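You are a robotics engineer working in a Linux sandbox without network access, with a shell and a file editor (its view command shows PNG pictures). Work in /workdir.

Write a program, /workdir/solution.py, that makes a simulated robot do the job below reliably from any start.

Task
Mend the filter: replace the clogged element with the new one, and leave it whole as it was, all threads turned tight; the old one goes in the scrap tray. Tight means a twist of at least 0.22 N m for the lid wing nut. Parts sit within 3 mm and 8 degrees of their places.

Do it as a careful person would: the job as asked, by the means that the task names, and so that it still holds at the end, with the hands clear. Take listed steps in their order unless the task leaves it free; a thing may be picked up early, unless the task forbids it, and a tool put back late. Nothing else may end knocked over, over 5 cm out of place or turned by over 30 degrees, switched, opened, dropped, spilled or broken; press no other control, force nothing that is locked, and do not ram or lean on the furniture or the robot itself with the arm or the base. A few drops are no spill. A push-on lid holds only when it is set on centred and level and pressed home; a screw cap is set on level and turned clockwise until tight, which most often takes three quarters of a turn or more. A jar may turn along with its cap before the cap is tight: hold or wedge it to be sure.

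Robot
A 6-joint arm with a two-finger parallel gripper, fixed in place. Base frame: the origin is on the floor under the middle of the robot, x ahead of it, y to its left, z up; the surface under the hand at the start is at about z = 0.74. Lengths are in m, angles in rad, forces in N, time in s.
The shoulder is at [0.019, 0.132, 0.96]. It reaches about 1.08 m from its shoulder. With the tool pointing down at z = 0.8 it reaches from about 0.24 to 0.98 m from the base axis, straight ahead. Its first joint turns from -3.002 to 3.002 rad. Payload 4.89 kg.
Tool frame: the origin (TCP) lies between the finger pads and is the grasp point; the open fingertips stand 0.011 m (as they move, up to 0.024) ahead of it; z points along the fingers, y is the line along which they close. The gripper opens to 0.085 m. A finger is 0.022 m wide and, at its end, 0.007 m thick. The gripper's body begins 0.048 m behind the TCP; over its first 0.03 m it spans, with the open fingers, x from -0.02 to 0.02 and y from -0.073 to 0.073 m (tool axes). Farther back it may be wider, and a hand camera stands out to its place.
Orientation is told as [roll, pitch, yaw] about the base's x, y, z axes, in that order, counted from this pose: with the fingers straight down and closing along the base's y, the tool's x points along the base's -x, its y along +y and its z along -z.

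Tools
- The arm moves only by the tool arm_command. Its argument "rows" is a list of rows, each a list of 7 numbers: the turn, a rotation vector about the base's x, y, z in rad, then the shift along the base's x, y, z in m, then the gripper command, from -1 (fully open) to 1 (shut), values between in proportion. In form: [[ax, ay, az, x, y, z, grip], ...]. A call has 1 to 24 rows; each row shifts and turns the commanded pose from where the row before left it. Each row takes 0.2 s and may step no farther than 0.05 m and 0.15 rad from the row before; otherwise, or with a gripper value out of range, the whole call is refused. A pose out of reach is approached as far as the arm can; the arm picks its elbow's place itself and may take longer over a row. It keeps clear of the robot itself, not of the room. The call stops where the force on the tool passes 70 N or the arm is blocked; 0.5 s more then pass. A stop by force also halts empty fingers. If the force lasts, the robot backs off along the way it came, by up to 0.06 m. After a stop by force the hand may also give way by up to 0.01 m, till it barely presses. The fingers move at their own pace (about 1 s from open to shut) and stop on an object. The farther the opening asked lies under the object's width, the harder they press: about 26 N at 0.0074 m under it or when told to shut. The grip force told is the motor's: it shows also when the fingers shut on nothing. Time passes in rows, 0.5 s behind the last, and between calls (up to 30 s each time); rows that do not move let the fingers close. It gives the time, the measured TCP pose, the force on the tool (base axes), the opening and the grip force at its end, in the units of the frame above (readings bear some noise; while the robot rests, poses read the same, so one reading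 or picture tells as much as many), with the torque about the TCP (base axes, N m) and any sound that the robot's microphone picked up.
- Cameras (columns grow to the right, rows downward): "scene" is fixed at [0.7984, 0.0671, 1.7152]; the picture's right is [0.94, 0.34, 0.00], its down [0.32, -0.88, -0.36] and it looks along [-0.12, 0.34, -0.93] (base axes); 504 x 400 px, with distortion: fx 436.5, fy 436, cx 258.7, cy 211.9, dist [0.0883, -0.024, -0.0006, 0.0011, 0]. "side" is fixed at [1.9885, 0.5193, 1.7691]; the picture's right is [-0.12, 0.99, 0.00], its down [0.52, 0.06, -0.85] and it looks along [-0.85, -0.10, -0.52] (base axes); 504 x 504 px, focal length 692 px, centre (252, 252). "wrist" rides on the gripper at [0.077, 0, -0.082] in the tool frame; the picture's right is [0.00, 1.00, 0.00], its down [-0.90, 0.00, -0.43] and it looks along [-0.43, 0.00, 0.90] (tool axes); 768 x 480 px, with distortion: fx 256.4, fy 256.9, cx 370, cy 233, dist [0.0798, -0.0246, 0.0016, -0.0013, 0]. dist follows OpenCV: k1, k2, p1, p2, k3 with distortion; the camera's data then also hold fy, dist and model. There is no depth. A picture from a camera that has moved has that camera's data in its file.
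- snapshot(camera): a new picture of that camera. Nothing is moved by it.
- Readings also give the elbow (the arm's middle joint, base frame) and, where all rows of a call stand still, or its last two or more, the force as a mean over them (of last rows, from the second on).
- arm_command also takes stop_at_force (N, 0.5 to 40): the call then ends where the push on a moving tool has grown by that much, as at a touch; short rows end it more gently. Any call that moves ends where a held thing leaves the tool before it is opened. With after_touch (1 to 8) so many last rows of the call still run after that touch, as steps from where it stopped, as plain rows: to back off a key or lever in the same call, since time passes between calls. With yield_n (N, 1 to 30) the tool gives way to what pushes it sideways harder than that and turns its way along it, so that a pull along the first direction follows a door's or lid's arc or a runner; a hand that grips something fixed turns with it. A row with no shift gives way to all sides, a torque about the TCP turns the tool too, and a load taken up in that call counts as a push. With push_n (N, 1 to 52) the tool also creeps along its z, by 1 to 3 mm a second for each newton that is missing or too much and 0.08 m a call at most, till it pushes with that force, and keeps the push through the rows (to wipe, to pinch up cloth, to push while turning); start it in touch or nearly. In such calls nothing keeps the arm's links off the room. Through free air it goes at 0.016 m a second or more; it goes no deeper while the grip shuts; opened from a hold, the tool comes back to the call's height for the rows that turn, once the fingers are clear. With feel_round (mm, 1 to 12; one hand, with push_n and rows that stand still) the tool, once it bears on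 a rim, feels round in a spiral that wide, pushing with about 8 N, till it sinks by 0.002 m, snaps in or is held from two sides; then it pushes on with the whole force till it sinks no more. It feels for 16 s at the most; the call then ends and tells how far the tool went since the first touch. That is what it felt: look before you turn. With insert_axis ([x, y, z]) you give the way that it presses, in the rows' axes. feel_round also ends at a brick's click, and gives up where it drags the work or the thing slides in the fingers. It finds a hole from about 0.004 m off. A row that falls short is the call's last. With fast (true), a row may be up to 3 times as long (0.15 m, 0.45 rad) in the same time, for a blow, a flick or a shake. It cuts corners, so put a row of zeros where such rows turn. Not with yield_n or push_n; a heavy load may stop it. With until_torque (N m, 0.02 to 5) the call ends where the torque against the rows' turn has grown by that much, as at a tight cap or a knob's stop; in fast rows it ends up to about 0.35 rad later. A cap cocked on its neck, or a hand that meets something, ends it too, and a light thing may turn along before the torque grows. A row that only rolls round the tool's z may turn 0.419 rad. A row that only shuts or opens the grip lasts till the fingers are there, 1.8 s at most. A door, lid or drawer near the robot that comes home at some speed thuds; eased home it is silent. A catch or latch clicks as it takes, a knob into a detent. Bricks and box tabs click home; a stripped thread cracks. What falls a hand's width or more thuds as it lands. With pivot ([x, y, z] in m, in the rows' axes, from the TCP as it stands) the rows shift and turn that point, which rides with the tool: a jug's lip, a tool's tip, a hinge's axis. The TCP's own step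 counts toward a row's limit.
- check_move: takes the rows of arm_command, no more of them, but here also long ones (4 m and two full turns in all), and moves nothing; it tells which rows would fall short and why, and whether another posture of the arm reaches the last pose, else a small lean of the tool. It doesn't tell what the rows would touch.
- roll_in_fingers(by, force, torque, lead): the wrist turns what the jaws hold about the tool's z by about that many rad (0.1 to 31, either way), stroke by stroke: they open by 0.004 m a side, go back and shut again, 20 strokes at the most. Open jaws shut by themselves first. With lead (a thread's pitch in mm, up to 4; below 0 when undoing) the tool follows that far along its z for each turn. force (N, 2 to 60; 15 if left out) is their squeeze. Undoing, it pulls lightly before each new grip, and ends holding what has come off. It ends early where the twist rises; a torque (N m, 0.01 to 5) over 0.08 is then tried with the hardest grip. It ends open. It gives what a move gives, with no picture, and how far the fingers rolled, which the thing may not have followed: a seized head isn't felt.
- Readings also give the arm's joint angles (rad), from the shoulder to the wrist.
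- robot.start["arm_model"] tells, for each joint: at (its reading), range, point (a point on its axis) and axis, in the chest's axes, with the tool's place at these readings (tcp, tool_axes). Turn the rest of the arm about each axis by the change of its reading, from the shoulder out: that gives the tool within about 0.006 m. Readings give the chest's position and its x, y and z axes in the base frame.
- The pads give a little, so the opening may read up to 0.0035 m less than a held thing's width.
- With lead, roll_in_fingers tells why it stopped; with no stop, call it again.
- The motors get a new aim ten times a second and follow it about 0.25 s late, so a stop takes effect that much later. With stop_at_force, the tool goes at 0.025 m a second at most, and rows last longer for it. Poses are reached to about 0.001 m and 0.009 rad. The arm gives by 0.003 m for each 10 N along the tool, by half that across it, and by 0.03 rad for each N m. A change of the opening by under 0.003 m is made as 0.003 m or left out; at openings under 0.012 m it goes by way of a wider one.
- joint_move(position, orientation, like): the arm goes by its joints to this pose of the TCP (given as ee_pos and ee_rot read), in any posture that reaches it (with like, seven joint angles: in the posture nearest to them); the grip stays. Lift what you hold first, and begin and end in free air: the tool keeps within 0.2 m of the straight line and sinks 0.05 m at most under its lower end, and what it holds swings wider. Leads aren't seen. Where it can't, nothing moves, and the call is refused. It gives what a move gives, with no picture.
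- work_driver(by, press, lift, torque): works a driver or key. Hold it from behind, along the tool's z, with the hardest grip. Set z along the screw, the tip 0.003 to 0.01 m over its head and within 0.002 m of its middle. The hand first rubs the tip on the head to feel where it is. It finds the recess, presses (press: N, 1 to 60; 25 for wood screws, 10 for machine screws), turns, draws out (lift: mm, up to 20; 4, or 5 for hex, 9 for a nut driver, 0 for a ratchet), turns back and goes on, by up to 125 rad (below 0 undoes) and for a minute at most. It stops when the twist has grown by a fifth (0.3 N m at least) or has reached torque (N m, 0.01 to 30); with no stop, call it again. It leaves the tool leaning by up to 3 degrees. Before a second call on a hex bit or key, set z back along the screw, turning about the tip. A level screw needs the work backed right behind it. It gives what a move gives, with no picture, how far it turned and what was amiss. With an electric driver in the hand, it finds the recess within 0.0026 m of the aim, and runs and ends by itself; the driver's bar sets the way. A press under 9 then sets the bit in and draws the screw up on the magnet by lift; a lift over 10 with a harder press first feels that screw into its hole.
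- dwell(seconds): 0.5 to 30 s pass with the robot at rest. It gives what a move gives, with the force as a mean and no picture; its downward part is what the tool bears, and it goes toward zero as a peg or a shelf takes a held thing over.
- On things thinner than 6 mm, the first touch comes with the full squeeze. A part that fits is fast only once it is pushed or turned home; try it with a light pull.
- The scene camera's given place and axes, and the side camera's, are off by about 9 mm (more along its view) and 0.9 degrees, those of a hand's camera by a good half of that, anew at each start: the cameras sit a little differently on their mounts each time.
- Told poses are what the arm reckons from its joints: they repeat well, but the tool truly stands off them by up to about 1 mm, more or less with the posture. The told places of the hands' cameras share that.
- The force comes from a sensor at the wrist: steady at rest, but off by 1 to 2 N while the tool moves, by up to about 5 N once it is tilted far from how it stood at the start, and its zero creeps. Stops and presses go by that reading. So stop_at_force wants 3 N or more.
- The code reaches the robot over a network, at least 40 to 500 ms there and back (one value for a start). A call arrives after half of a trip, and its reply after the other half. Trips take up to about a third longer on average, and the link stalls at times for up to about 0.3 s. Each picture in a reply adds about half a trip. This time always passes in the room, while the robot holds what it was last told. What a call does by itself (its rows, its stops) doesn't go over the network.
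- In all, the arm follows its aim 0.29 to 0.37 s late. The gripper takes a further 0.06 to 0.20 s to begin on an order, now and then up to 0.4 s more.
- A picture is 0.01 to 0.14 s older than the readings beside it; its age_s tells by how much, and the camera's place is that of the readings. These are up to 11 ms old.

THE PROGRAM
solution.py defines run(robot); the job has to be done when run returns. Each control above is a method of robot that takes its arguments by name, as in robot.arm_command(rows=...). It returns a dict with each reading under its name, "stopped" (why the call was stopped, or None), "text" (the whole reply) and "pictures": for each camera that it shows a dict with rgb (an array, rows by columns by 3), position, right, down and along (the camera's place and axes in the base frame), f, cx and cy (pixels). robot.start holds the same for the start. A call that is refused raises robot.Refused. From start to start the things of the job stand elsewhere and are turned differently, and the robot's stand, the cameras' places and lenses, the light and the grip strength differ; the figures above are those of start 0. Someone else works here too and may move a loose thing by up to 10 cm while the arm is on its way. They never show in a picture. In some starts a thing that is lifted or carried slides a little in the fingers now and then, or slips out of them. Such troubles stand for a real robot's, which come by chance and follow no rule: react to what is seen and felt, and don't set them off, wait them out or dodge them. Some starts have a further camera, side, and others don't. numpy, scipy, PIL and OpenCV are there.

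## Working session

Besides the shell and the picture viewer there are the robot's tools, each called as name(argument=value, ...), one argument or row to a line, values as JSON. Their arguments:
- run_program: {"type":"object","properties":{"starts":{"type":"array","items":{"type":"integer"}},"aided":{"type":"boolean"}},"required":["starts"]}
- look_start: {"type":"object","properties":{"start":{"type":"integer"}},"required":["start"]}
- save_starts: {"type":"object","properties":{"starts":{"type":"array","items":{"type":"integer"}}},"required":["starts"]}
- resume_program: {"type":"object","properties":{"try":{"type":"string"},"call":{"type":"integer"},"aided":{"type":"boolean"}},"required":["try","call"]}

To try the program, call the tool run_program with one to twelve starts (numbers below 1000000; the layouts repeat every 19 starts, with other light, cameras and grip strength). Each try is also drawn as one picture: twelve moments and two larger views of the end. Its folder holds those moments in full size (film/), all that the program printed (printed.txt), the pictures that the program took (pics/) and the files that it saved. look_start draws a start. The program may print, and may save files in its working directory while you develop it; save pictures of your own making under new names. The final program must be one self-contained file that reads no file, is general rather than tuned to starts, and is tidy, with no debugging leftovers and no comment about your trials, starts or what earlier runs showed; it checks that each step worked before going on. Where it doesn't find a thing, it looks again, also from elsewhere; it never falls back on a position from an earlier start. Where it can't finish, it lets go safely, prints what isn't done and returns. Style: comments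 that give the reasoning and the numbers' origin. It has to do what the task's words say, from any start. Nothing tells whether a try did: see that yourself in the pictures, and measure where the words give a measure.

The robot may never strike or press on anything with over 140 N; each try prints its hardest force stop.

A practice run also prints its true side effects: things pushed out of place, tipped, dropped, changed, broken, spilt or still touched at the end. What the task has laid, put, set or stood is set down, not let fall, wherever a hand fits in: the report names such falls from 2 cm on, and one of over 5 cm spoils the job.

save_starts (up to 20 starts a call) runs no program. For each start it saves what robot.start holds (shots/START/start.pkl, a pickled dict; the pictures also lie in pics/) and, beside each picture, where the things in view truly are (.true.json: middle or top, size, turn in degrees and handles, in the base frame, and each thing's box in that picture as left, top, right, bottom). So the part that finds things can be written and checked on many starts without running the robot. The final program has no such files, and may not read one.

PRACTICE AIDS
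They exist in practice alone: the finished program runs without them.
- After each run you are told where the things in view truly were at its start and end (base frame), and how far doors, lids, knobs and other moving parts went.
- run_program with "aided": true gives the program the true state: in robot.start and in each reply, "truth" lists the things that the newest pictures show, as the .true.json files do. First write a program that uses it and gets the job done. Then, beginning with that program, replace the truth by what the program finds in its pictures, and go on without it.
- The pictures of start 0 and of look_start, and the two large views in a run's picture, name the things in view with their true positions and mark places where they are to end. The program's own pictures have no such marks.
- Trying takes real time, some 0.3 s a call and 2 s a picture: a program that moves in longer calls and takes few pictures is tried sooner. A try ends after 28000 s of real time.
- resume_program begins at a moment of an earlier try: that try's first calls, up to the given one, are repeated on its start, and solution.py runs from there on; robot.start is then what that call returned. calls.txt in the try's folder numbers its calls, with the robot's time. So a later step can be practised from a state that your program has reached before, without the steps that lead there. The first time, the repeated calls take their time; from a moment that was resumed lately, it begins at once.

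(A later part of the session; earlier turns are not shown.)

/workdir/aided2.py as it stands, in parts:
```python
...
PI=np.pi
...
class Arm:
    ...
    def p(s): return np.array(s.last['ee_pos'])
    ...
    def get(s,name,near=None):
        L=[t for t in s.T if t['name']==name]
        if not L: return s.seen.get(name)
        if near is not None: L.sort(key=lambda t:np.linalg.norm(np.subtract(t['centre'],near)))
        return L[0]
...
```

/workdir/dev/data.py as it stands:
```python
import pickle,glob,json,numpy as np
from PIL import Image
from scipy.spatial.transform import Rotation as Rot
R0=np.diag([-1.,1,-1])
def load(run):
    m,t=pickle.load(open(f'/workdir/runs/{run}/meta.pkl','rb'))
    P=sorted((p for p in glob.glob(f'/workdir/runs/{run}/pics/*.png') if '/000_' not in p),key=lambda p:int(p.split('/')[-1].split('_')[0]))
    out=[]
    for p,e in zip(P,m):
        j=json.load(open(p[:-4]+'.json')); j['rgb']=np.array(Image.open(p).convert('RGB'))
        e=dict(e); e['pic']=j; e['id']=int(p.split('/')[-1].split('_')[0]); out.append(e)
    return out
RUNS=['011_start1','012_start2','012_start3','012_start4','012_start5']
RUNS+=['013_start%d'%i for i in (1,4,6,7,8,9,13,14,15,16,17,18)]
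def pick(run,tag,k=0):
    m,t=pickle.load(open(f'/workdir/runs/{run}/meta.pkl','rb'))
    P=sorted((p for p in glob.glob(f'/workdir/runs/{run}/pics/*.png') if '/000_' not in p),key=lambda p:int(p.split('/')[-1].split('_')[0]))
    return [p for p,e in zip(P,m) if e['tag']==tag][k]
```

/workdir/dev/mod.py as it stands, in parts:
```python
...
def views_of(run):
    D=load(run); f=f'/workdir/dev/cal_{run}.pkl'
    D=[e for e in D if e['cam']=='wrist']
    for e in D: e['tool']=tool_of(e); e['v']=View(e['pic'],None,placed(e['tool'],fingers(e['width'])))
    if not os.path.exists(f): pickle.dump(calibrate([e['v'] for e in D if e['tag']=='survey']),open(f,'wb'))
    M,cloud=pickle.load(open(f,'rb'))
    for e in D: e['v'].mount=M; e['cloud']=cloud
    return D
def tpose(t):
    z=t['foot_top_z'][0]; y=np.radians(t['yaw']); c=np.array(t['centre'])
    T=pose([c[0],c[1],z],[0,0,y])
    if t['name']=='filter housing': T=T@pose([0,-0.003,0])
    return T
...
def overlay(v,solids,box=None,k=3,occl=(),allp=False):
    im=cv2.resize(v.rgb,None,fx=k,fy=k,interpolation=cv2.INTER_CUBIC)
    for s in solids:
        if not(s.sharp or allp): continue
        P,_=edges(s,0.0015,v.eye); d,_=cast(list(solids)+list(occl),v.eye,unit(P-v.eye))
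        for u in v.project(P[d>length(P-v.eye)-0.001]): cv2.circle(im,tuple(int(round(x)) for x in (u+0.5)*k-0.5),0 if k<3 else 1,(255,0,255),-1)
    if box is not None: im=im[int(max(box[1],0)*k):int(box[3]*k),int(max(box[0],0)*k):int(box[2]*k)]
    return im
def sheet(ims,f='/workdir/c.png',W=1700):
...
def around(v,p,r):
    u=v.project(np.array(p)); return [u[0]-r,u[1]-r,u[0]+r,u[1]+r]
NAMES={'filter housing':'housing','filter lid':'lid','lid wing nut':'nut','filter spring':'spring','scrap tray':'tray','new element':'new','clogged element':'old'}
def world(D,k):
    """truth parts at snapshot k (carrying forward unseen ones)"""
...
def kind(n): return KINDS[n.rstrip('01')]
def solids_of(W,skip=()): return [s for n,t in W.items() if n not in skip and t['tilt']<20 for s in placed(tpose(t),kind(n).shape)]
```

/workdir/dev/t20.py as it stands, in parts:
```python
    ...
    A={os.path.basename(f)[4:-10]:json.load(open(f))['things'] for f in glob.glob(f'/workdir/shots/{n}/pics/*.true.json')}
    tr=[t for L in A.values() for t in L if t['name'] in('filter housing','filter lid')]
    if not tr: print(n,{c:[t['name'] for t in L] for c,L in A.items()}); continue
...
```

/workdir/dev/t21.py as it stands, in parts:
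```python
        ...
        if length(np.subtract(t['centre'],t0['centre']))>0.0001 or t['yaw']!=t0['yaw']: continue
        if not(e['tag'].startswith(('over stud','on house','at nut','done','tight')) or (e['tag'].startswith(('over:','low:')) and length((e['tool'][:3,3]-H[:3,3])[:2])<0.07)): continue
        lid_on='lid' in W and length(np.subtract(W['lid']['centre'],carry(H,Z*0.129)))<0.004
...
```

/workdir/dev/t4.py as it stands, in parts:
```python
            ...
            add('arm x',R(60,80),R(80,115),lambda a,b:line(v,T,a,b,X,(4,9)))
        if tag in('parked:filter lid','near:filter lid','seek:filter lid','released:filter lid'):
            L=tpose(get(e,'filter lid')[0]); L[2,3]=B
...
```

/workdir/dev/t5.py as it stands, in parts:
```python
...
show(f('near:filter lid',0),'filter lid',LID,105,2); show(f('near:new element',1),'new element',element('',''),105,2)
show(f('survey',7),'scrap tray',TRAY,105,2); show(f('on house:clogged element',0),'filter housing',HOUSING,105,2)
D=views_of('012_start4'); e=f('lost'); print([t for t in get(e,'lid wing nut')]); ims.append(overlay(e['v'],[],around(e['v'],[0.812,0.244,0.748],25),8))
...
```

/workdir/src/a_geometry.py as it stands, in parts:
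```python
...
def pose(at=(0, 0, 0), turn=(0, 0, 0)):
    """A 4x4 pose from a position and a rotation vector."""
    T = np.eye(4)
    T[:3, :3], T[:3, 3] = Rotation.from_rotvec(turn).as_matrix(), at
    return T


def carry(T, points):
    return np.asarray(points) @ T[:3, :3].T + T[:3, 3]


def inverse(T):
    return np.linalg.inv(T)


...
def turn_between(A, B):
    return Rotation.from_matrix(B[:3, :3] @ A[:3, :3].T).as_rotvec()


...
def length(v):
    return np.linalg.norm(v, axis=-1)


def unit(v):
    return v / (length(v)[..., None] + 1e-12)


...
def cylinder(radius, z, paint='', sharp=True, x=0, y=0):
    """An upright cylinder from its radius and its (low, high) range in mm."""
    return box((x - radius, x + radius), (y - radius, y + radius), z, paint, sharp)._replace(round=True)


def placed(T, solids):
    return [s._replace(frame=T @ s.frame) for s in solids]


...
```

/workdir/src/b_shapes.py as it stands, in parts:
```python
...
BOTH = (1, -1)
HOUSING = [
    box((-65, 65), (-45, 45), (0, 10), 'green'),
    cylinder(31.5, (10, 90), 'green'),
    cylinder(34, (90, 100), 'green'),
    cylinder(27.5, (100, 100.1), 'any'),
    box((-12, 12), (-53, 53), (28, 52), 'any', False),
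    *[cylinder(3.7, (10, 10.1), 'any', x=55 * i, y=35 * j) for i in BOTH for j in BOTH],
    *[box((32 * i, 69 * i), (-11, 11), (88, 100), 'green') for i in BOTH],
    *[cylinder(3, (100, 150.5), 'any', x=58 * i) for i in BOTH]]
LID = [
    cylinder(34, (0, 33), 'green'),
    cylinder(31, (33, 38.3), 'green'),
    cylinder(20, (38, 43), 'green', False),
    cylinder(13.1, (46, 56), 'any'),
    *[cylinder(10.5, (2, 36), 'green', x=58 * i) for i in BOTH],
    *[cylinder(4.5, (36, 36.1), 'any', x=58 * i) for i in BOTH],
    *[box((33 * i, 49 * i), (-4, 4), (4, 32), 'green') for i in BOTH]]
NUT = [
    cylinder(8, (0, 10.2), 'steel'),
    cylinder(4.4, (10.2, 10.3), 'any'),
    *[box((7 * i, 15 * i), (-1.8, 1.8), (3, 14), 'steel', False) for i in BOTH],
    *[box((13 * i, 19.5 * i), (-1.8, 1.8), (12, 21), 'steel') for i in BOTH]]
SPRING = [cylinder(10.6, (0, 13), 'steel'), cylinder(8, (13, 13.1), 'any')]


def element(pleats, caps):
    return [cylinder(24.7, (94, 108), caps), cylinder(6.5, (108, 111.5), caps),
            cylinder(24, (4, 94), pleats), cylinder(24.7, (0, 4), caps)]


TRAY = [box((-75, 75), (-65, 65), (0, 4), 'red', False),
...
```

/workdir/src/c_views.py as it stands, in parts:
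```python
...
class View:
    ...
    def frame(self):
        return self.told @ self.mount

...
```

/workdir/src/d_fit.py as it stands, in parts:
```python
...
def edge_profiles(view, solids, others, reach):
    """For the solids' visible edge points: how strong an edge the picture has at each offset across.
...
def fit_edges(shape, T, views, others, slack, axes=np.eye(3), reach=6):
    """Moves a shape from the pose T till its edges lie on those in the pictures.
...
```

View /workdir/c.png

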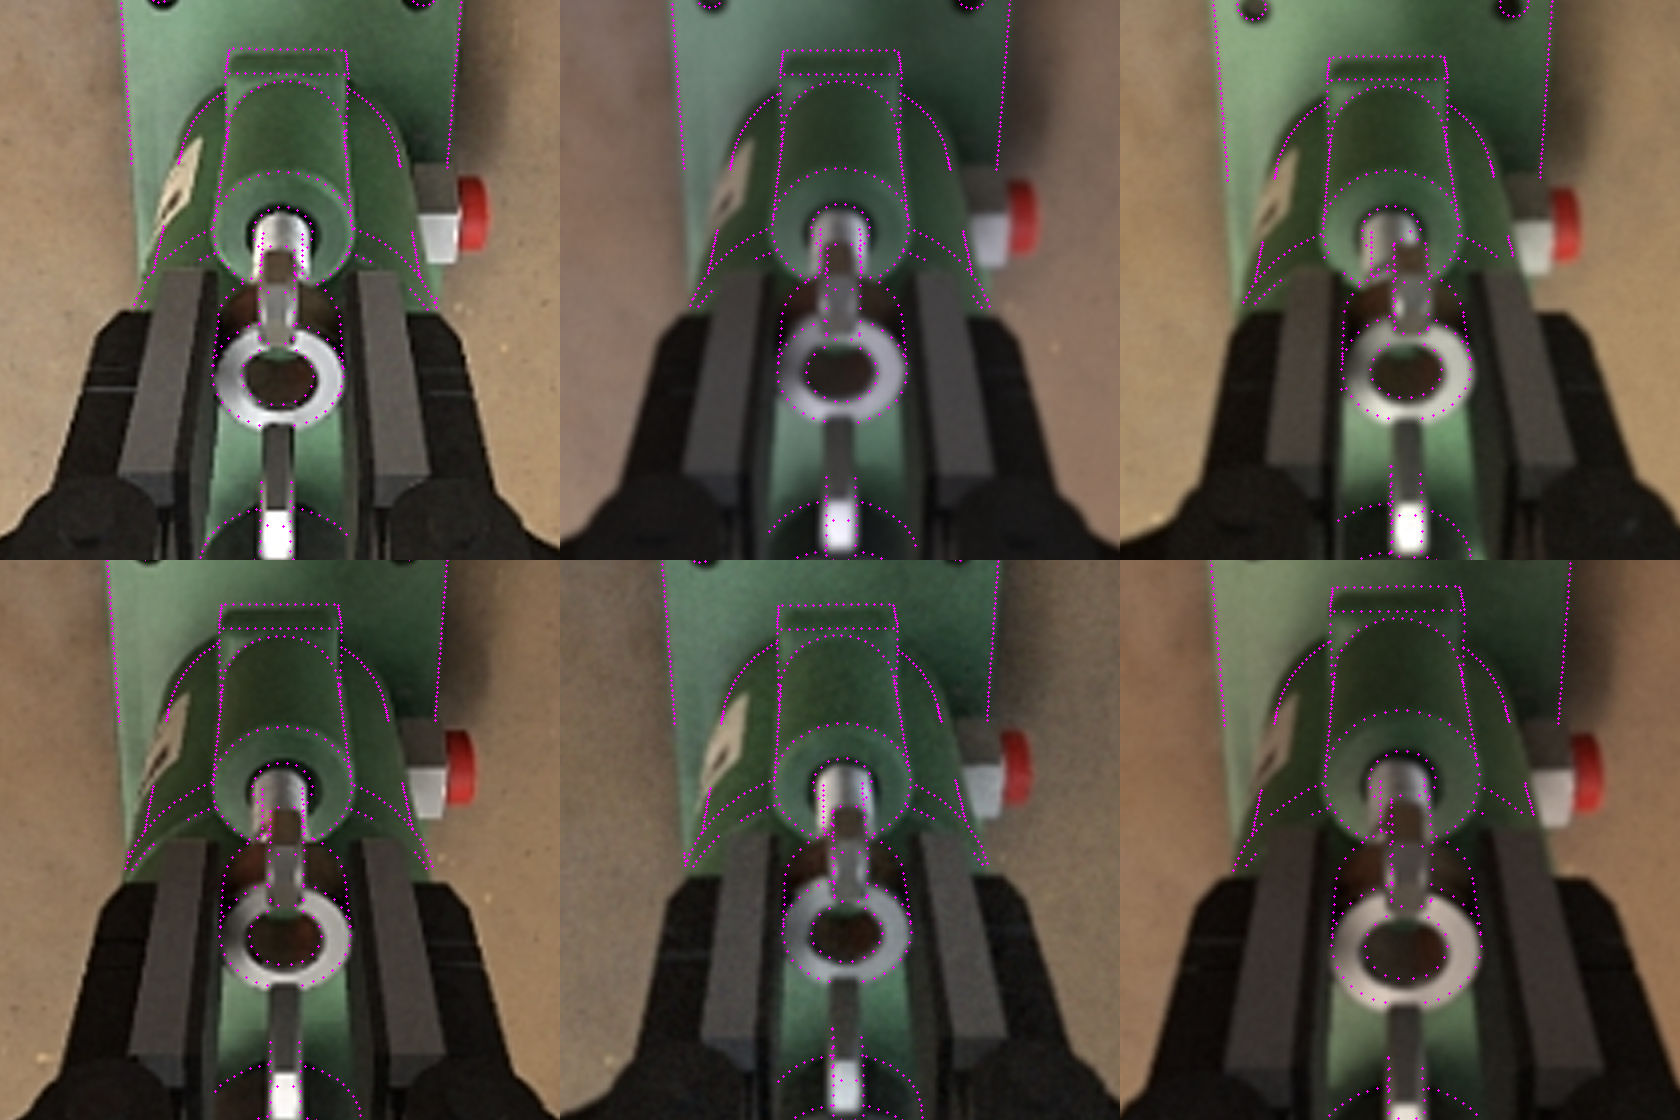

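```bash
cd /workdir/dev; sed -i "s/cylinder(3, (100, 150.5)/cylinder(4, (100, 150.5)/" ../src/b_shapes.py; cat > resid.py <<'E'
from mod import *
import collections
def residuals(shape,T,views,others,acc,lim=2.0):
    sol=placed(T,shape)
    for v in views:
        for i,s in enumerate(sol):
            if not s.sharp: continue
            P,push,off,st=edge_profiles(v,[s],sol+list(others),3)
            if not len(P): continue
            l,m,r=st[:,:-2],st[:,1:-1],st[:,2:]
            ridge=(m>l)&(m>=r); pk=ridge*m**2/(m**2+EDGE_STEP**2); pl=off[1:-1]+ridge*0.25*(r-l)/(abs(2*m-l-r)+1e-9)
            w=pk*np.exp(-0.5*(pl/1.2)**2); j=w.argmax(1); n=np.arange(len(P)); res=pl[n,j]; wt=pk[n,j]*(abs(res)<lim)
            q=carry(inverse(s.frame),P); p=push@s.frame[:3,:3]
            top=np.isclose(q[:,2],s.half[2],atol=1e-6); bot=np.isclose(q[:,2],-s.half[2],atol=1e-6)&~top
            if s.round:
                rad=(unit(q[:,:2])*p[:,:2]).sum(1)
                J=np.c_[rad*top,p[:,2]*top,rad*bot,p[:,2]*bot,rad*~(top|bot)]
            else:
                c=shape[i].frame[:3,3]; sx=np.sign(c[0]) or 1
                ex=np.isclose(abs(q[:,0]),s.half[0],atol=1e-6); ey=np.isclose(abs(q[:,1]),s.half[1],atol=1e-6)
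                out=(q[:,0]*sx>0)|(c[0]==0)
                J=np.c_[p[:,0]*np.sign(q[:,0])*ex*out,p[:,1]*np.sign(q[:,1])*ey,p[:,2]*top,p[:,2]*bot,p[:,0]*np.sign(q[:,0])*ex*~out]
            key=(s.round,tuple(np.round(shape[i].half*1000,1).tolist()),round(shape[i].frame[2,3]*1000,1))
            acc[key].append(np.c_[J*0.001,res,wt])
def report(acc):
    for k,L in acc.items():
        A=np.vstack(L); J,r,w=A[:,:5],A[:,5],A[:,6]
        N=J.T*w@J+np.eye(5)*3; x=np.linalg.solve(N,J.T@(w*r)); n=[int((J[:,i]!=0).sum()) for i in range(5)]; sup=[w[J[:,i]!=0].mean() if n[i] else 0 for i in range(5)]
        names=['rtop','ztop','rbot','zbot','rside'] if k[0] else ['xout','y','ztop','zbot','xin']
        print('cyl' if k[0] else 'box',k[1],'z %.1f..%.1f'%(k[2]-k[1][2],k[2]+k[1][2]),' '.join('%s %+.2f(%d,%.2f)'%(a,b,c,d) for a,b,c,d in zip(names,x,n,sup) if c>30))
E
cat > t23.py <<'E'
from resid import *
acc=collections.defaultdict(list)
for run in RUNS:
    D=views_of(run); sv=[e['v'] for e in D[:13] if e['tag'] in('survey','over stud','at nut')][:12]
    W=world(D,9); t0=W['housing']; oth=solids_of(W,('housing','lid','old','spring'))
    H,_=fit_edges(KINDS['closed'].shape,tpose(t0),sv,oth,(.01,.01,.0001,.001,.001,.1))
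    residuals(KINDS['closed'].shape,H,sv[5:],oth,acc)
report(acc)
E
time python t23.py
```

```text
box (65.0, 45.0, 5.0) z 0.0..10.0 xout +0.53(2986,0.73) y +0.44(5197,0.77) ztop -1.56(6091,0.78) zbot +2.33(1472,0.81)
cyl (31.5, 31.5, 40.0) z 10.0..90.0 rbot -0.27(932,0.39) zbot +2.34(932,0.39) rside +0.50(269,0.30)
cyl (34.0, 34.0, 5.0) z 90.0..100.0 rtop +0.31(1720,0.32) ztop +1.65(1720,0.32) rbot +0.48(1504,0.33) zbot +1.91(1504,0.33) rside -0.10(283,0.49)
cyl (3.7, 3.7, 0.0) z 10.0..10.0 rtop +0.07(1673,0.82) ztop -4.01(1673,0.82)
box (18.5, 11.0, 6.0) z 88.0..100.0 xout +0.05(1046,0.74) y -0.13(5682,0.66) ztop -0.68(3631,0.67) zbot +2.89(1684,0.66) xin -0.19(93,0.26)
cyl (4.0, 4.0, 25.2) z 100.0..150.4 rtop +0.01(2178,0.70) ztop +0.16(2178,0.70) rside +0.07(834,0.86)
cyl (34.0, 34.0, 16.5) z 100.0..133.0 rtop +0.01(10435,0.71) ztop -0.32(10435,0.71) rbot +0.33(1874,0.32) zbot +1.78(1874,0.32) rside -0.15(1396,0.55)
cyl (31.0, 31.0, 2.6) z 133.0..138.2 rtop -0.03(11536,0.72) ztop +0.09(11536,0.72) rbot -0.24(2234,0.60) zbot +3.19(2234,0.60) rside -0.07(274,0.73)
cyl (13.1, 13.1, 5.0) z 146.0..156.0 rtop -0.02(5388,0.81) ztop -0.09(5388,0.81) rbot -0.21(1907,0.82) zbot +0.21(1907,0.82) rside -0.15(1292,0.86)
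cyl (10.5, 10.5, 17.0) z 102.0..136.0 rtop +0.18(3473,0.70) ztop +0.23(3473,0.70) rbot +0.40(1955,0.50) zbot -0.18(1955,0.50) rside +0.40(4786,0.76)
box (8.0, 4.0, 14.0) z 104.0..132.0 y -0.06(3410,0.63) ztop -0.03(2679,0.66) zbot -2.43(731,0.52)
real	0m27.117s
user	0m26.949s
sys	0m0.305s
```

```bash
cd /workdir/dev; python - <<'E'
import re
p='/workdir/src/b_shapes.py'; s=open(p).read()
s=s.replace("(-45, 45), (0, 10), 'green'","(-45, 45), (0, 7), 'green'").replace("cylinder(31.5, (10, 90)","cylinder(32, (7, 90)").replace("(10, 10.1), 'any', x=55","(7, 7.1), 'any', x=55")
s=s.replace("(-11, 11), (88, 100)","(-11, 11), (91, 99.5)").replace("cylinder(10.5, (2, 36)","cylinder(10.8, (2, 36)").replace("cylinder(4.5, (36, 36.1)","cylinder(5.3, (36, 36.1)")
open(p,'w').write(s)
E
python t23.py; cat > t24.py <<'E'
from mod import *
ims=[]
for run,tag,k in (('013_start1','parked:lid wing nut',0),('013_start1','parked:lid wing nut',1),('013_start9','near:filter spring',1),('013_start9','low:filter spring',0),('013_start8','parked:filter spring',0),('013_start8','near:new element',1)):
    D=views_of(run); I=[i for i,e in enumerate(D) if e['tag']==tag]
    if len(I)<=k: continue
    e=D[I[k]]; W=world(D,I[k]); v=e['v']; H=tpose(W['housing'])
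    b=around(v,carry(H,Z*0.04),130); print(run,tag,b)
    if b[0]<-100 or b[1]<-100 or b[2]>860 or b[3]>560: continue
    ims.append(overlay(v,[],b,3,v.hand))
sheet(ims)
E
python t24.py
```

```text
box (65.0, 45.0, 3.5) z 0.0..7.0 xout +0.55(2844,0.74) y +0.46(5026,0.79) ztop +0.88(5997,0.79) zbot +2.51(1465,0.81)
cyl (32.0, 32.0, 41.5) z 7.0..90.0 rbot +0.57(987,0.52) zbot -1.39(987,0.52) rside +0.44(386,0.37)
cyl (34.0, 34.0, 5.0) z 90.0..100.0 rtop +0.30(1718,0.32) ztop +1.62(1718,0.32) rbot +0.47(1503,0.33) zbot +1.94(1503,0.33) rside -0.12(282,0.49)
cyl (3.7, 3.7, 0.0) z 7.0..7.0 rtop +0.20(1623,0.86) ztop -2.11(1623,0.86)
box (18.5, 11.0, 4.3) z 90.9..99.5 xout +0.18(801,0.76) y -0.10(5341,0.66) ztop -0.84(3470,0.66) zbot +0.28(1708,0.67) xin -0.16(60,0.29)
cyl (4.0, 4.0, 25.2) z 100.0..150.4 rtop +0.01(2178,0.70) ztop +0.14(2178,0.70) rside +0.08(833,0.86)
cyl (34.0, 34.0, 16.5) z 100.0..133.0 rtop +0.01(10434,0.71) ztop -0.32(10434,0.71) rbot +0.33(1874,0.32) zbot +1.78(1874,0.32) rside -0.15(1396,0.54)
cyl (31.0, 31.0, 2.6) z 133.0..138.2 rtop -0.03(11536,0.72) ztop +0.09(11536,0.72) rbot -0.24(2235,0.60) zbot +3.19(2235,0.60) rside -0.07(274,0.73)
cyl (13.1, 13.1, 5.0) z 146.0..156.0 rtop -0.02(5388,0.81) ztop -0.09(5388,0.81) rbot -0.22(1909,0.82) zbot +0.19(1909,0.82) rside -0.15(1292,0.86)
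cyl (10.8, 10.8, 17.0) z 102.0..136.0 rtop +0.12(3684,0.69) ztop -0.50(3684,0.69) rbot +0.25(2030,0.52) zbot +0.04(2030,0.52) rside +0.15(4834,0.78)
box (8.0, 4.0, 14.0) z 104.0..132.0 y -0.07(3376,0.64) ztop -0.01(2651,0.67) zbot -2.44(725,0.52)
013_start1 parked:lid wing nut [np.float64(173.52677854756365), np.float64(291.7162147753605), np.float64(433.52677854756365), np.float64(551.7162147753605)]
013_start1 parked:lid wing nut [np.float64(582.746796444562), np.float64(20.119873096899653), np.float64(842.746796444562), np.float64(280.11987309689965)]
013_start9 near:filter spring [np.float64(-238.86051327069464), np.float64(150.37999905805424), np.float64(21.13948672930536), np.float64(410.37999905805424)]
013_start9 low:filter spring [np.float64(601.6592337044868), np.float64(232.24298852650816), np.float64(861.6592337044868), np.float64(492.24298852650816)]
013_start8 parked:filter spring [np.float64(509.49441741432315), np.float64(163.20420827300245), np.float64(769.4944174143232), np.float64(423.20420827300245)]
```

View /workdir/c.png

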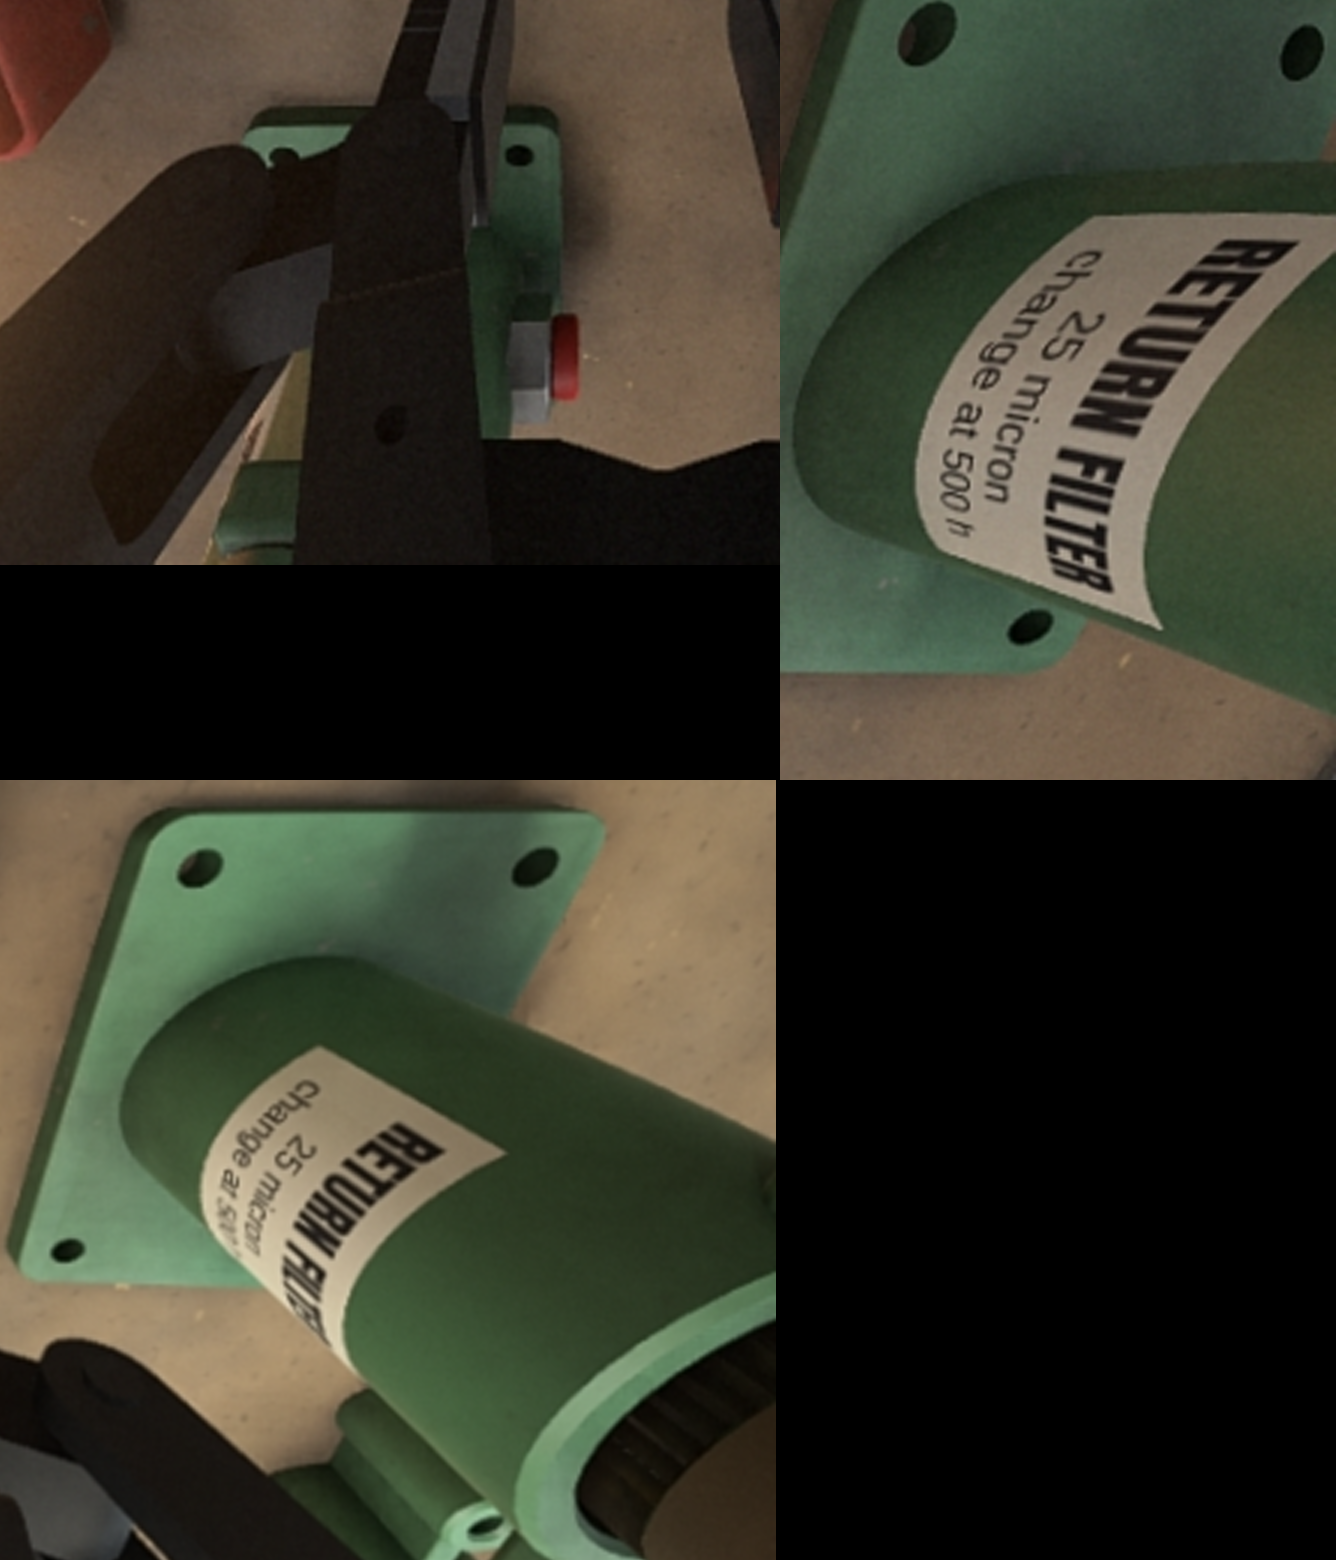

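```bash
cd /workdir/dev; python - <<'E'
p='/workdir/src/b_shapes.py'; s=open(p).read()
s=s.replace("(-45, 45), (0, 7), 'green'","(-45, 45), (0, 8), 'green'").replace("cylinder(32, (7, 90), 'green'),\n    cylinder(34, (90, 100), 'green'),","cylinder(32.5, (8, 100), 'green'),").replace("cylinder(3.7, (7, 7.1), 'any', x=55","cylinder(3.9, (8, 8.1), 'any', x=55")
s=s.replace("(-11, 11), (91, 99.5)","(-11, 11), (91, 99)")
open(p,'w').write(s)
E
cat > t23.py <<'E'
from resid import *
A={k:collections.defaultdict(list) for k in ('closed','open','nut','spring','lid','new','old')}
for run in RUNS:
    D=views_of(run); sv=[e['v'] for e in D[:13] if e['tag'] in('survey','over stud','at nut')][:12]
    W=world(D,9); t0=W['housing']; oth=solids_of(W,('housing','lid','old','spring'))
    S=(.01,.01,.0001,.001,.001,.1)
    H,_=fit_edges(KINDS['closed'].shape,tpose(t0),sv,oth,S)
    residuals(KINDS['closed'].shape,H,sv[5:],oth,A['closed'])
    for n in('nut0','nut1'):
        T,_=fit_edges(NUT,tpose(W[n]),sv[7:],solids_of(W,(n,'old','spring')),S)
    T,_=fit_edges(KINDS['new'].shape,tpose(W['new']),sv[:10],solids_of(W,('new',)),S); residuals(KINDS['new'].shape,T,sv[7:],solids_of(W,('new',)),A['new'])
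    I=[i for i,e in enumerate(D) if e['tag'] in('parked:filter lid','on house:filter spring','at:filter spring','low:filter spring','parked:filter spring','on house:clogged element','at:clogged element')][:9]
    if len(I)>5:
        W=world(D,I[-1]); V=[D[i]['v'] for i in I]; oth=solids_of(W,('housing','spring'))
        H,_=fit_edges(HOUSING,tpose(W['housing']),V,oth,S); residuals(HOUSING,H,V,oth,A['open'])
        oth=solids_of(W,('old','spring')); V=V[-4:]
        T,s=fit_edges(KINDS['old'].shape,tpose(W['old']),V,oth,S); residuals(KINDS['old'].shape,T,V,oth,A['old'])
    # parked small parts: all close views while the part stayed put
    for name,n0 in(('lid wing nut','nut'),('filter spring','spring'),('filter lid','lid')):
        for i,e in enumerate(D):
            if e['tag']!='parked:'+name: continue
            t=min(get(e,name),key=lambda t:length(np.subtract(t['centre'],e['ee_pos'])))
            V=[f for f in D[i-1:] if any(u['centre']==t['centre'] and u['yaw']==t['yaw'] for u in get(f,name)) and length(f['v'].eye-t['centre'])<0.27]
            W=world(D,i); oth=[s for n,u in W.items() if u is not t and n not in('old',) and u['centre']!=t['centre'] for s in placed(tpose(u),kind(n).shape)]
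            V=[f['v'] for f in V]
            if len(V)<4: continue
            T,s=fit_edges(KINDS[n0].shape,tpose(t),V,oth,S); residuals(KINDS[n0].shape,T,V,oth,A[n0])
for k,a in A.items(): print(k); report(a)
E
time python t23.py
```

```text
closed
box (65.0, 45.0, 4.0) z 0.0..8.0 xout +0.54(2897,0.74) y +0.45(5077,0.78) ztop +0.16(6043,0.78) zbot +2.48(1467,0.81)
cyl (32.5, 32.5, 46.0) z 8.0..100.0 rbot +0.61(1032,0.54) zbot -1.51(1032,0.54) rside +0.68(687,0.44)
cyl (3.9, 3.9, 0.0) z 8.0..8.0 rtop +0.02(1763,0.87) ztop -3.06(1763,0.87)
box (18.5, 11.0, 4.0) z 91.0..99.0 xout +0.23(782,0.76) y -0.07(5417,0.66) ztop -0.92(3441,0.67) zbot +0.43(1707,0.67) xin -0.31(183,0.28)
cyl (4.0, 4.0, 25.2) z 100.0..150.4 rtop +0.01(2178,0.70) ztop +0.14(2178,0.70) rside +0.08(832,0.86)
cyl (34.0, 34.0, 16.5) z 100.0..133.0 rtop +0.01(10434,0.71) ztop -0.32(10434,0.71) rbot +0.32(1874,0.32) zbot +1.75(1874,0.32) rside -0.15(1396,0.55)
cyl (31.0, 31.0, 2.6) z 133.0..138.2 rtop -0.03(11536,0.72) ztop +0.10(11536,0.72) rbot -0.23(2235,0.60) zbot +3.18(2235,0.60) rside -0.07(274,0.73)
cyl (13.1, 13.1, 5.0) z 146.0..156.0 rtop -0.02(5388,0.81) ztop -0.08(5388,0.81) rbot -0.22(1909,0.82) zbot +0.19(1909,0.82) rside -0.15(1292,0.86)
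cyl (10.8, 10.8, 17.0) z 102.0..136.0 rtop +0.11(3681,0.69) ztop -0.51(3681,0.69) rbot +0.26(2030,0.52) zbot +0.03(2030,0.52) rside +0.15(4833,0.78)
box (8.0, 4.0, 14.0) z 104.0..132.0 y -0.07(3376,0.64) ztop -0.02(2651,0.67) zbot -2.46(725,0.52)
open
box (65.0, 45.0, 4.0) z 0.0..8.0 xout +0.20(7041,0.69) y +0.55(7045,0.66) ztop -0.03(8711,0.71) zbot +0.55(4153,0.76)
cyl (3.9, 3.9, 0.0) z 8.0..8.0 rtop -0.12(2140,0.74) ztop +0.13(2140,0.74)
cyl (32.5, 32.5, 46.0) z 8.0..100.0 rtop +0.33(4786,0.51) ztop +0.53(4786,0.51) rbot +0.76(2052,0.54) zbot +0.01(2052,0.54) rside +0.60(6882,0.58)
cyl (27.5, 27.5, 0.0) z 100.0..100.0 rtop -0.18(4199,0.86) ztop +0.25(4199,0.86)
box (18.5, 11.0, 4.0) z 91.0..99.0 xout +0.08(3349,0.58) y -0.17(6655,0.65) ztop +0.11(7891,0.67) zbot -0.26(1206,0.56) xin -0.36(785,0.48)
cyl (4.0, 4.0, 25.2) z 100.0..150.4 rtop -0.17(2043,0.67) ztop -0.56(2043,0.67) rbot -0.24(1208,0.71) zbot +0.20(1208,0.71) rside -0.06(9179,0.73)
nut
cyl (8.0, 8.0, 5.1) z 0.0..10.2 rtop +0.07(3612,0.96) ztop +0.05(3612,0.96) rbot +0.06(1513,0.48) zbot +0.08(1513,0.48) rside -0.10(1392,0.83)
cyl (4.4, 4.4, 0.1) z 10.1..10.3 rtop +0.13(2391,0.97) ztop -0.08(2391,0.97)
box (3.2, 1.8, 4.5) z 12.0..21.0 xout +0.11(3381,0.54) y -0.02(8097,0.68) ztop -0.20(3683,0.69) zbot -0.26(1337,0.49) xin +0.09(3046,0.64)
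spring
cyl (10.6, 10.6, 6.5) z 0.0..13.0 rtop -0.11(2436,0.89) ztop -0.19(2436,0.89) rbot -0.59(1148,0.51) zbot -0.39(1148,0.51) rside -0.26(927,0.79)
cyl (8.0, 8.0, 0.0) z 13.0..13.0 rtop +0.41(1901,0.83) ztop -0.34(1901,0.83)
lid
cyl (34.0, 34.0, 16.5) z 0.0..33.0 rtop -0.00(5404,0.72) ztop +0.00(5404,0.72) rbot -0.19(2621,0.50) zbot +1.11(2621,0.50) rside -0.06(2387,0.70)
cyl (31.0, 31.0, 2.6) z 33.0..38.2 rtop +0.02(7289,0.64) ztop -0.30(7289,0.64) rbot -0.69(3090,0.21) zbot -0.70(3090,0.21) rside -0.14(370,0.48)
cyl (13.1, 13.1, 5.0) z 46.0..56.0 rtop -0.08(3244,0.67) ztop +0.20(3244,0.67) rbot -0.41(1693,0.59) zbot -0.31(1693,0.59) rside -0.24(896,0.76)
cyl (10.8, 10.8, 17.0) z 2.0..36.0 rtop +0.08(4023,0.78) ztop -0.57(4023,0.78) rbot +0.11(1186,0.62) zbot -0.51(1186,0.62) rside +0.10(3491,0.79)
cyl (5.3, 5.3, 0.0) z 36.0..36.0 rtop +0.00(2197,0.75) ztop +0.26(2197,0.75)
box (8.0, 4.0, 14.0) z 4.0..32.0 y -0.04(2012,0.75) ztop -0.16(1701,0.83) zbot -1.65(311,0.34)
new
cyl (24.7, 24.7, 7.0) z 94.0..108.0 rtop -0.14(2170,0.91) ztop -0.23(2170,0.91) rbot +0.17(1131,0.74) zbot +0.61(1131,0.74) rside -0.11(416,0.86)
cyl (6.5, 6.5, 1.8) z 108.0..111.6 rtop -0.23(582,0.70) ztop +0.06(582,0.70) rbot -0.02(313,0.84) zbot -0.25(313,0.84)
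cyl (24.0, 24.0, 45.0) z 4.0..94.0 rbot -0.31(963,0.78) zbot -0.87(963,0.78) rside +0.41(2335,0.81)
cyl (24.7, 24.7, 2.0) z 0.0..4.0 rtop -0.25(1002,0.74) ztop -0.59(1002,0.74) rbot -0.52(846,0.65) zbot -0.18(846,0.65)
old
cyl (24.7, 24.7, 7.0) z 94.0..108.0 rtop -0.04(3637,0.78) ztop -0.07(3637,0.78) rbot +0.21(1523,0.61) zbot +0.53(1523,0.61) rside +0.01(673,0.84)
cyl (6.5, 6.5, 1.8) z 108.0..111.6 rtop -0.36(981,0.59) ztop +0.48(981,0.59) rbot +0.24(469,0.78) zbot -0.04(469,0.78) rside -0.18(72,0.36)
cyl (24.0, 24.0, 45.0) z 4.0..94.0 rtop +0.12(41,0.57) ztop +0.36(41,0.57)
real	0m49.193s
user	0m48.750s
sys	0m0.426s
```

```bash
cd /workdir/dev; python - <<'E'
p='/workdir/src/b_shapes.py'; s=open(p).read()
a=s.index("HOUSING = ["); b=s.index("TRAY = ")
s=s[:a]+'''HOUSING = [
    box((-65.3, 65.3), (-45.5, 45.5), (0.5, 8), 'green'),                       # plate
    cylinder(33, (8, 100), 'green'),                                            # bowl
    cylinder(27.3, (100, 100.1), 'any'),                                        # its mouth
    box((-12, 12), (-53, 53), (28, 52), 'any', False),                          # ports
    *[box((32 * i, 69 * i), (-10.9, 10.9), (91, 99), 'green') for i in BOTH],   # ears
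    *[cylinder(4, (100, 150.3), 'any', x=58 * i) for i in BOTH]]                # studs
LID = [
    cylinder(34, (1.2, 33), 'green'),
    cylinder(30.5, (33, 38.1), 'green', False),
    cylinder(31, (38.1, 38.3), 'green'),
    cylinder(20, (38, 43), 'green', False),
    cylinder(13, (46, 56), 'any'),                                              # breather cap
    *[cylinder(10.9, (2, 35.5), 'green', x=58 * i) for i in BOTH],              # bosses
    *[cylinder(5.3, (36, 36.1), 'any', x=58 * i) for i in BOTH],                # their holes
    *[box((33 * i, 49 * i), (-4, 4), (2, 32), 'green') for i in BOTH]]          # webs
NUT = [
    cylinder(8, (0, 10.2), 'steel'),
    cylinder(4.5, (10.2, 10.3), 'any'),
    *[box((7 * i, 15 * i), (-1.8, 1.8), (3, 14), 'steel', False) for i in BOTH],
    *[box((13 * i, 19.5 * i), (-1.8, 1.8), (12, 21), 'steel') for i in BOTH]]
SPRING = [cylinder(10.4, (0, 12.7), 'steel'), cylinder(8.4, (12.7, 12.8), 'any')]


def element(pleats, caps):
    return [cylinder(24.6, (94.5, 108), caps), cylinder(6.3, (108, 111.6), caps),
            cylinder(24.2, (3.5, 94.5), pleats), cylinder(24.4, (0, 3.5), caps)]


'''+s[b:]
open(p,'w').write(s)
E
sed -i 's/T,s=fit_edges(HOUSING,prior,\[e\[.v.\]\],solids_of(W,(.housing.,)),/T,s=fit_edges(KINDS["closed"].shape if lid_on and len(sys.argv)>1 else HOUSING,prior,[e["v"]],solids_of(W,("housing","lid") if lid_on and len(sys.argv)>1 else ("housing",)),/' t21.py; python t21.py; python t21.py c | grep +lid
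```

```text
survey z                         n 17 mean [0.05 0.   0.   0.  ] sd [0.46 0.  ] max stud err 0.00 min s 0.00
at nut+lid                       n 94 mean [ 0.51 -0.03  0.7   0.59] sd [0.33 0.34] max stud err 1.47 min s 0.41
over stud+lid                    n 25 mean [ 0.42 -0.1   0.58  0.57] sd [0.29 0.24] max stud err 1.02 min s 0.42
on house:filter lid+lid          n 14 mean [0.6  0.32 0.84 0.49] sd [0.24 0.23] max stud err 1.56 min s 0.43
on house:filter spring           n 12 mean [0.18 0.23 0.54 0.52] sd [0.17 0.16] max stud err 0.93 min s 0.48
on house:clogged element         n 12 mean [0.16 0.3  0.61 0.51] sd [0.17 0.22] max stud err 1.03 min s 0.48
over:new element                 n  5 mean [-0.33  0.78  1.61  0.48] sd [0.32 0.24] max stud err 1.93 min s 0.44
low:new element                  n  5 mean [0.17 0.69 1.35 0.47] sd [0.36 0.1 ] max stud err 1.61 min s 0.44
done:new element                 n  5 mean [0.32 0.23 0.62 0.51] sd [0.23 0.22] max stud err 1.00 min s 0.49
over:filter spring               n  4 mean [0.35 0.64 1.15 0.5 ] sd [0.07 0.07] max stud err 1.40 min s 0.46
low:filter spring                n  4 mean [0.29 0.42 0.76 0.49] sd [0.21 0.19] max stud err 0.93 min s 0.46
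done:filter spring               n  4 mean [0.38 0.4  0.78 0.5 ] sd [0.23 0.12] max stud err 0.93 min s 0.48
over:filter lid                  n  4 mean [ 0.16 -0.12  0.5   0.53] sd [0.3  0.19] max stud err 0.88 min s 0.48
low:filter lid                   n  4 mean [0.24 0.22 0.91 0.5 ] sd [0.27 0.54] max stud err 1.18 min s 0.46
done:filter lid+lid              n  5 mean [ 0.62 -0.    0.91  0.48] sd [0.19 0.46] max stud err 1.27 min s 0.44
over:lid wing nut+lid            n  9 mean [0.5  0.3  0.79 0.57] sd [0.29 0.24] max stud err 1.05 min s 0.51
low:lid wing nut+lid             n  9 mean [0.48 0.32 0.72 0.6 ] sd [0.3  0.21] max stud err 0.97 min s 0.55
tight+lid                        n  6 mean [0.75 0.27 0.94 0.46] sd [0.28 0.2 ] max stud err 1.12 min s 0.37
at nut+lid                       n 94 mean [0.16 0.02 0.57 0.54] sd [0.4  0.37] max stud err 1.32 min s 0.36
over stud+lid                    n 25 mean [ 0.1  -0.04  0.45  0.57] sd [0.36 0.22] max stud err 0.79 min s 0.41
on house:filter lid+lid          n 14 mean [0.08 0.21 0.54 0.53] sd [0.21 0.26] max stud err 1.07 min s 0.49
done:filter lid+lid              n  5 mean [0.23 0.09 1.01 0.52] sd [0.45 0.7 ] max stud err 1.49 min s 0.49
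over:lid wing nut+lid            n  9 mean [0.07 0.46 0.84 0.56] sd [0.41 0.37] max stud err 1.26 min s 0.53
low:lid wing nut+lid             n  9 mean [0.11 0.47 0.91 0.55] sd [0.46 0.41] max stud err 1.37 min s 0.53
tight+lid                        n  6 mean [0.51 0.49 1.05 0.45] sd [0.39 0.37] max stud err 1.29 min s 0.41
```

```bash
cd /workdir/dev; cat > t25.py <<'E'
from mod import *
import collections
S=collections.defaultdict(list)
HT={'lid wing nut':0.0255,'filter spring':0.025,'filter lid':0.026,'new element':0.112,'clogged element':0.112}
for run in RUNS:
    D=views_of(run); base=None
    for k,e in enumerate(D):
        if ':' not in e['tag']: continue
        tag,name=e['tag'].split(':')
        if tag not in('lifted','over','low') or e['width']<0.01: continue
        K=KINDS[NAMES[name]]; tool=e['tool']; sp=K.period and 0.3
        best=None
        for a in ((0,-.3,.3) if name=='lid wing nut' and tag=='lifted' else (0,)):
            G=pose(HT[name]*Z,PI*Y)@pose(turn=a*Z) if tag=='lifted' else base
            T,s=fit_edges(K.shape,tool@G,[e['v']],[],(.002,.0005,.002,.01,.06,sp or 0.01) if tag!='lifted' else (.002,.0005,.0003,.01,.01,sp or .01),tool[:3,:3],8)
            if best is None or s>best[1]: best=(inverse(tool)@T,s)
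        G,s=best
        if tag=='lifted':
            S[name+' first'].append((*(G[:3,3]-HT[name]*Z)*1000,*turn_between(pose(turn=PI*Y),G)*100,s))
            T,s=fit_edges(K.shape,tool@G,[e['v']],[],(.002,.0005,.002,.01,.06,sp or 0.01),tool[:3,:3],8)
            base=G; ref=inverse(tool)@T; s0=s
        else: S[name].append((*(G[:3,3]-ref[:3,3])*1000,*turn_between(ref,G)*100,s/s0))
for k,v in sorted(S.items()):
    v=np.array(v); print('%-22s n%3d'%(k,len(v)),'mean',v.mean(0),'sd',v.std(0),'max',abs(v).max(0)[:6],'min s %.2f'%v[:,6].min())
E
time python t25.py
```

```text
clogged element        n 26 mean [-0.39  0.   -0.1   0.1  -0.48 -0.    1.05] sd [0.29 0.22 0.33 0.15 0.51 0.   0.06] max [0.93 0.5  0.81 0.33 1.97 0.  ] min s 0.96
clogged element first  n 14 mean [ 0.76 -0.07 -0.07 -0.03  0.15 -0.    0.54] sd [0.69 0.47 0.22 0.7  0.53 0.   0.08] max [2.03 1.11 0.44 2.46 1.34 0.01] min s 0.28
filter lid             n 46 mean [-0.01 -0.04  0.07 -0.04  0.07 -0.01  1.01] sd [0.27 0.28 0.37 0.14 0.41 0.13 0.12] max [0.75 0.67 0.99 0.39 1.23 0.31] min s 0.79
filter lid first       n 25 mean [-0.03 -0.04  0.01  0.01 -0.14 -0.47  0.46] sd [0.81 0.23 0.22 0.23 0.42 0.72 0.12] max [2.03 0.5  0.53 0.86 1.06 1.89] min s 0.10
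filter spring          n 48 mean [ 0.21 -0.04 -0.12  0.    0.68  0.    1.02] sd [0.57 0.23 0.51 0.16 2.4  0.01 0.19] max [1.49 0.62 1.59 0.41 7.45 0.02] min s 0.62
filter spring first    n 25 mean [ 0.33  0.01  0.04  0.05 -0.21 -0.    0.54] sd [0.67 0.23 0.03 0.11 0.12 0.   0.07] max [1.68 0.49 0.1  0.29 0.47 0.  ] min s 0.38
lid wing nut           n 97 mean [ 0.02 -0.02  0.08 -0.01  0.35  0.22  0.97] sd [0.28 0.26 0.3  0.17 1.09 1.8  0.13] max [ 0.95  0.88  0.79  0.65  3.63 14.04] min s 0.65
lid wing nut first     n 52 mean [-1.18  0.05 -0.05 -0.04 -0.1   7.11  0.56] sd [ 0.96  0.27  0.03  0.14  0.1  18.1   0.12] max [ 3.31  0.62  0.11  0.33  0.44 47.42] min s 0.09
new element            n 22 mean [ 0.08 -0.15  0.34 -0.05  0.27  0.    1.03] sd [0.74 0.25 0.4  0.18 0.62 0.   0.06] max [1.62 0.54 1.02 0.37 1.36 0.  ] min s 0.92
new element first      n 11 mean [ 0.66  0.19 -0.23 -0.07 -0.02  0.    0.56] sd [0.7  0.51 0.18 0.43 0.39 0.   0.06] max [2.   1.08 0.54 0.98 0.78 0.  ] min s 0.49
real	0m24.852s
user	0m24.604s
sys	0m0.428s
```

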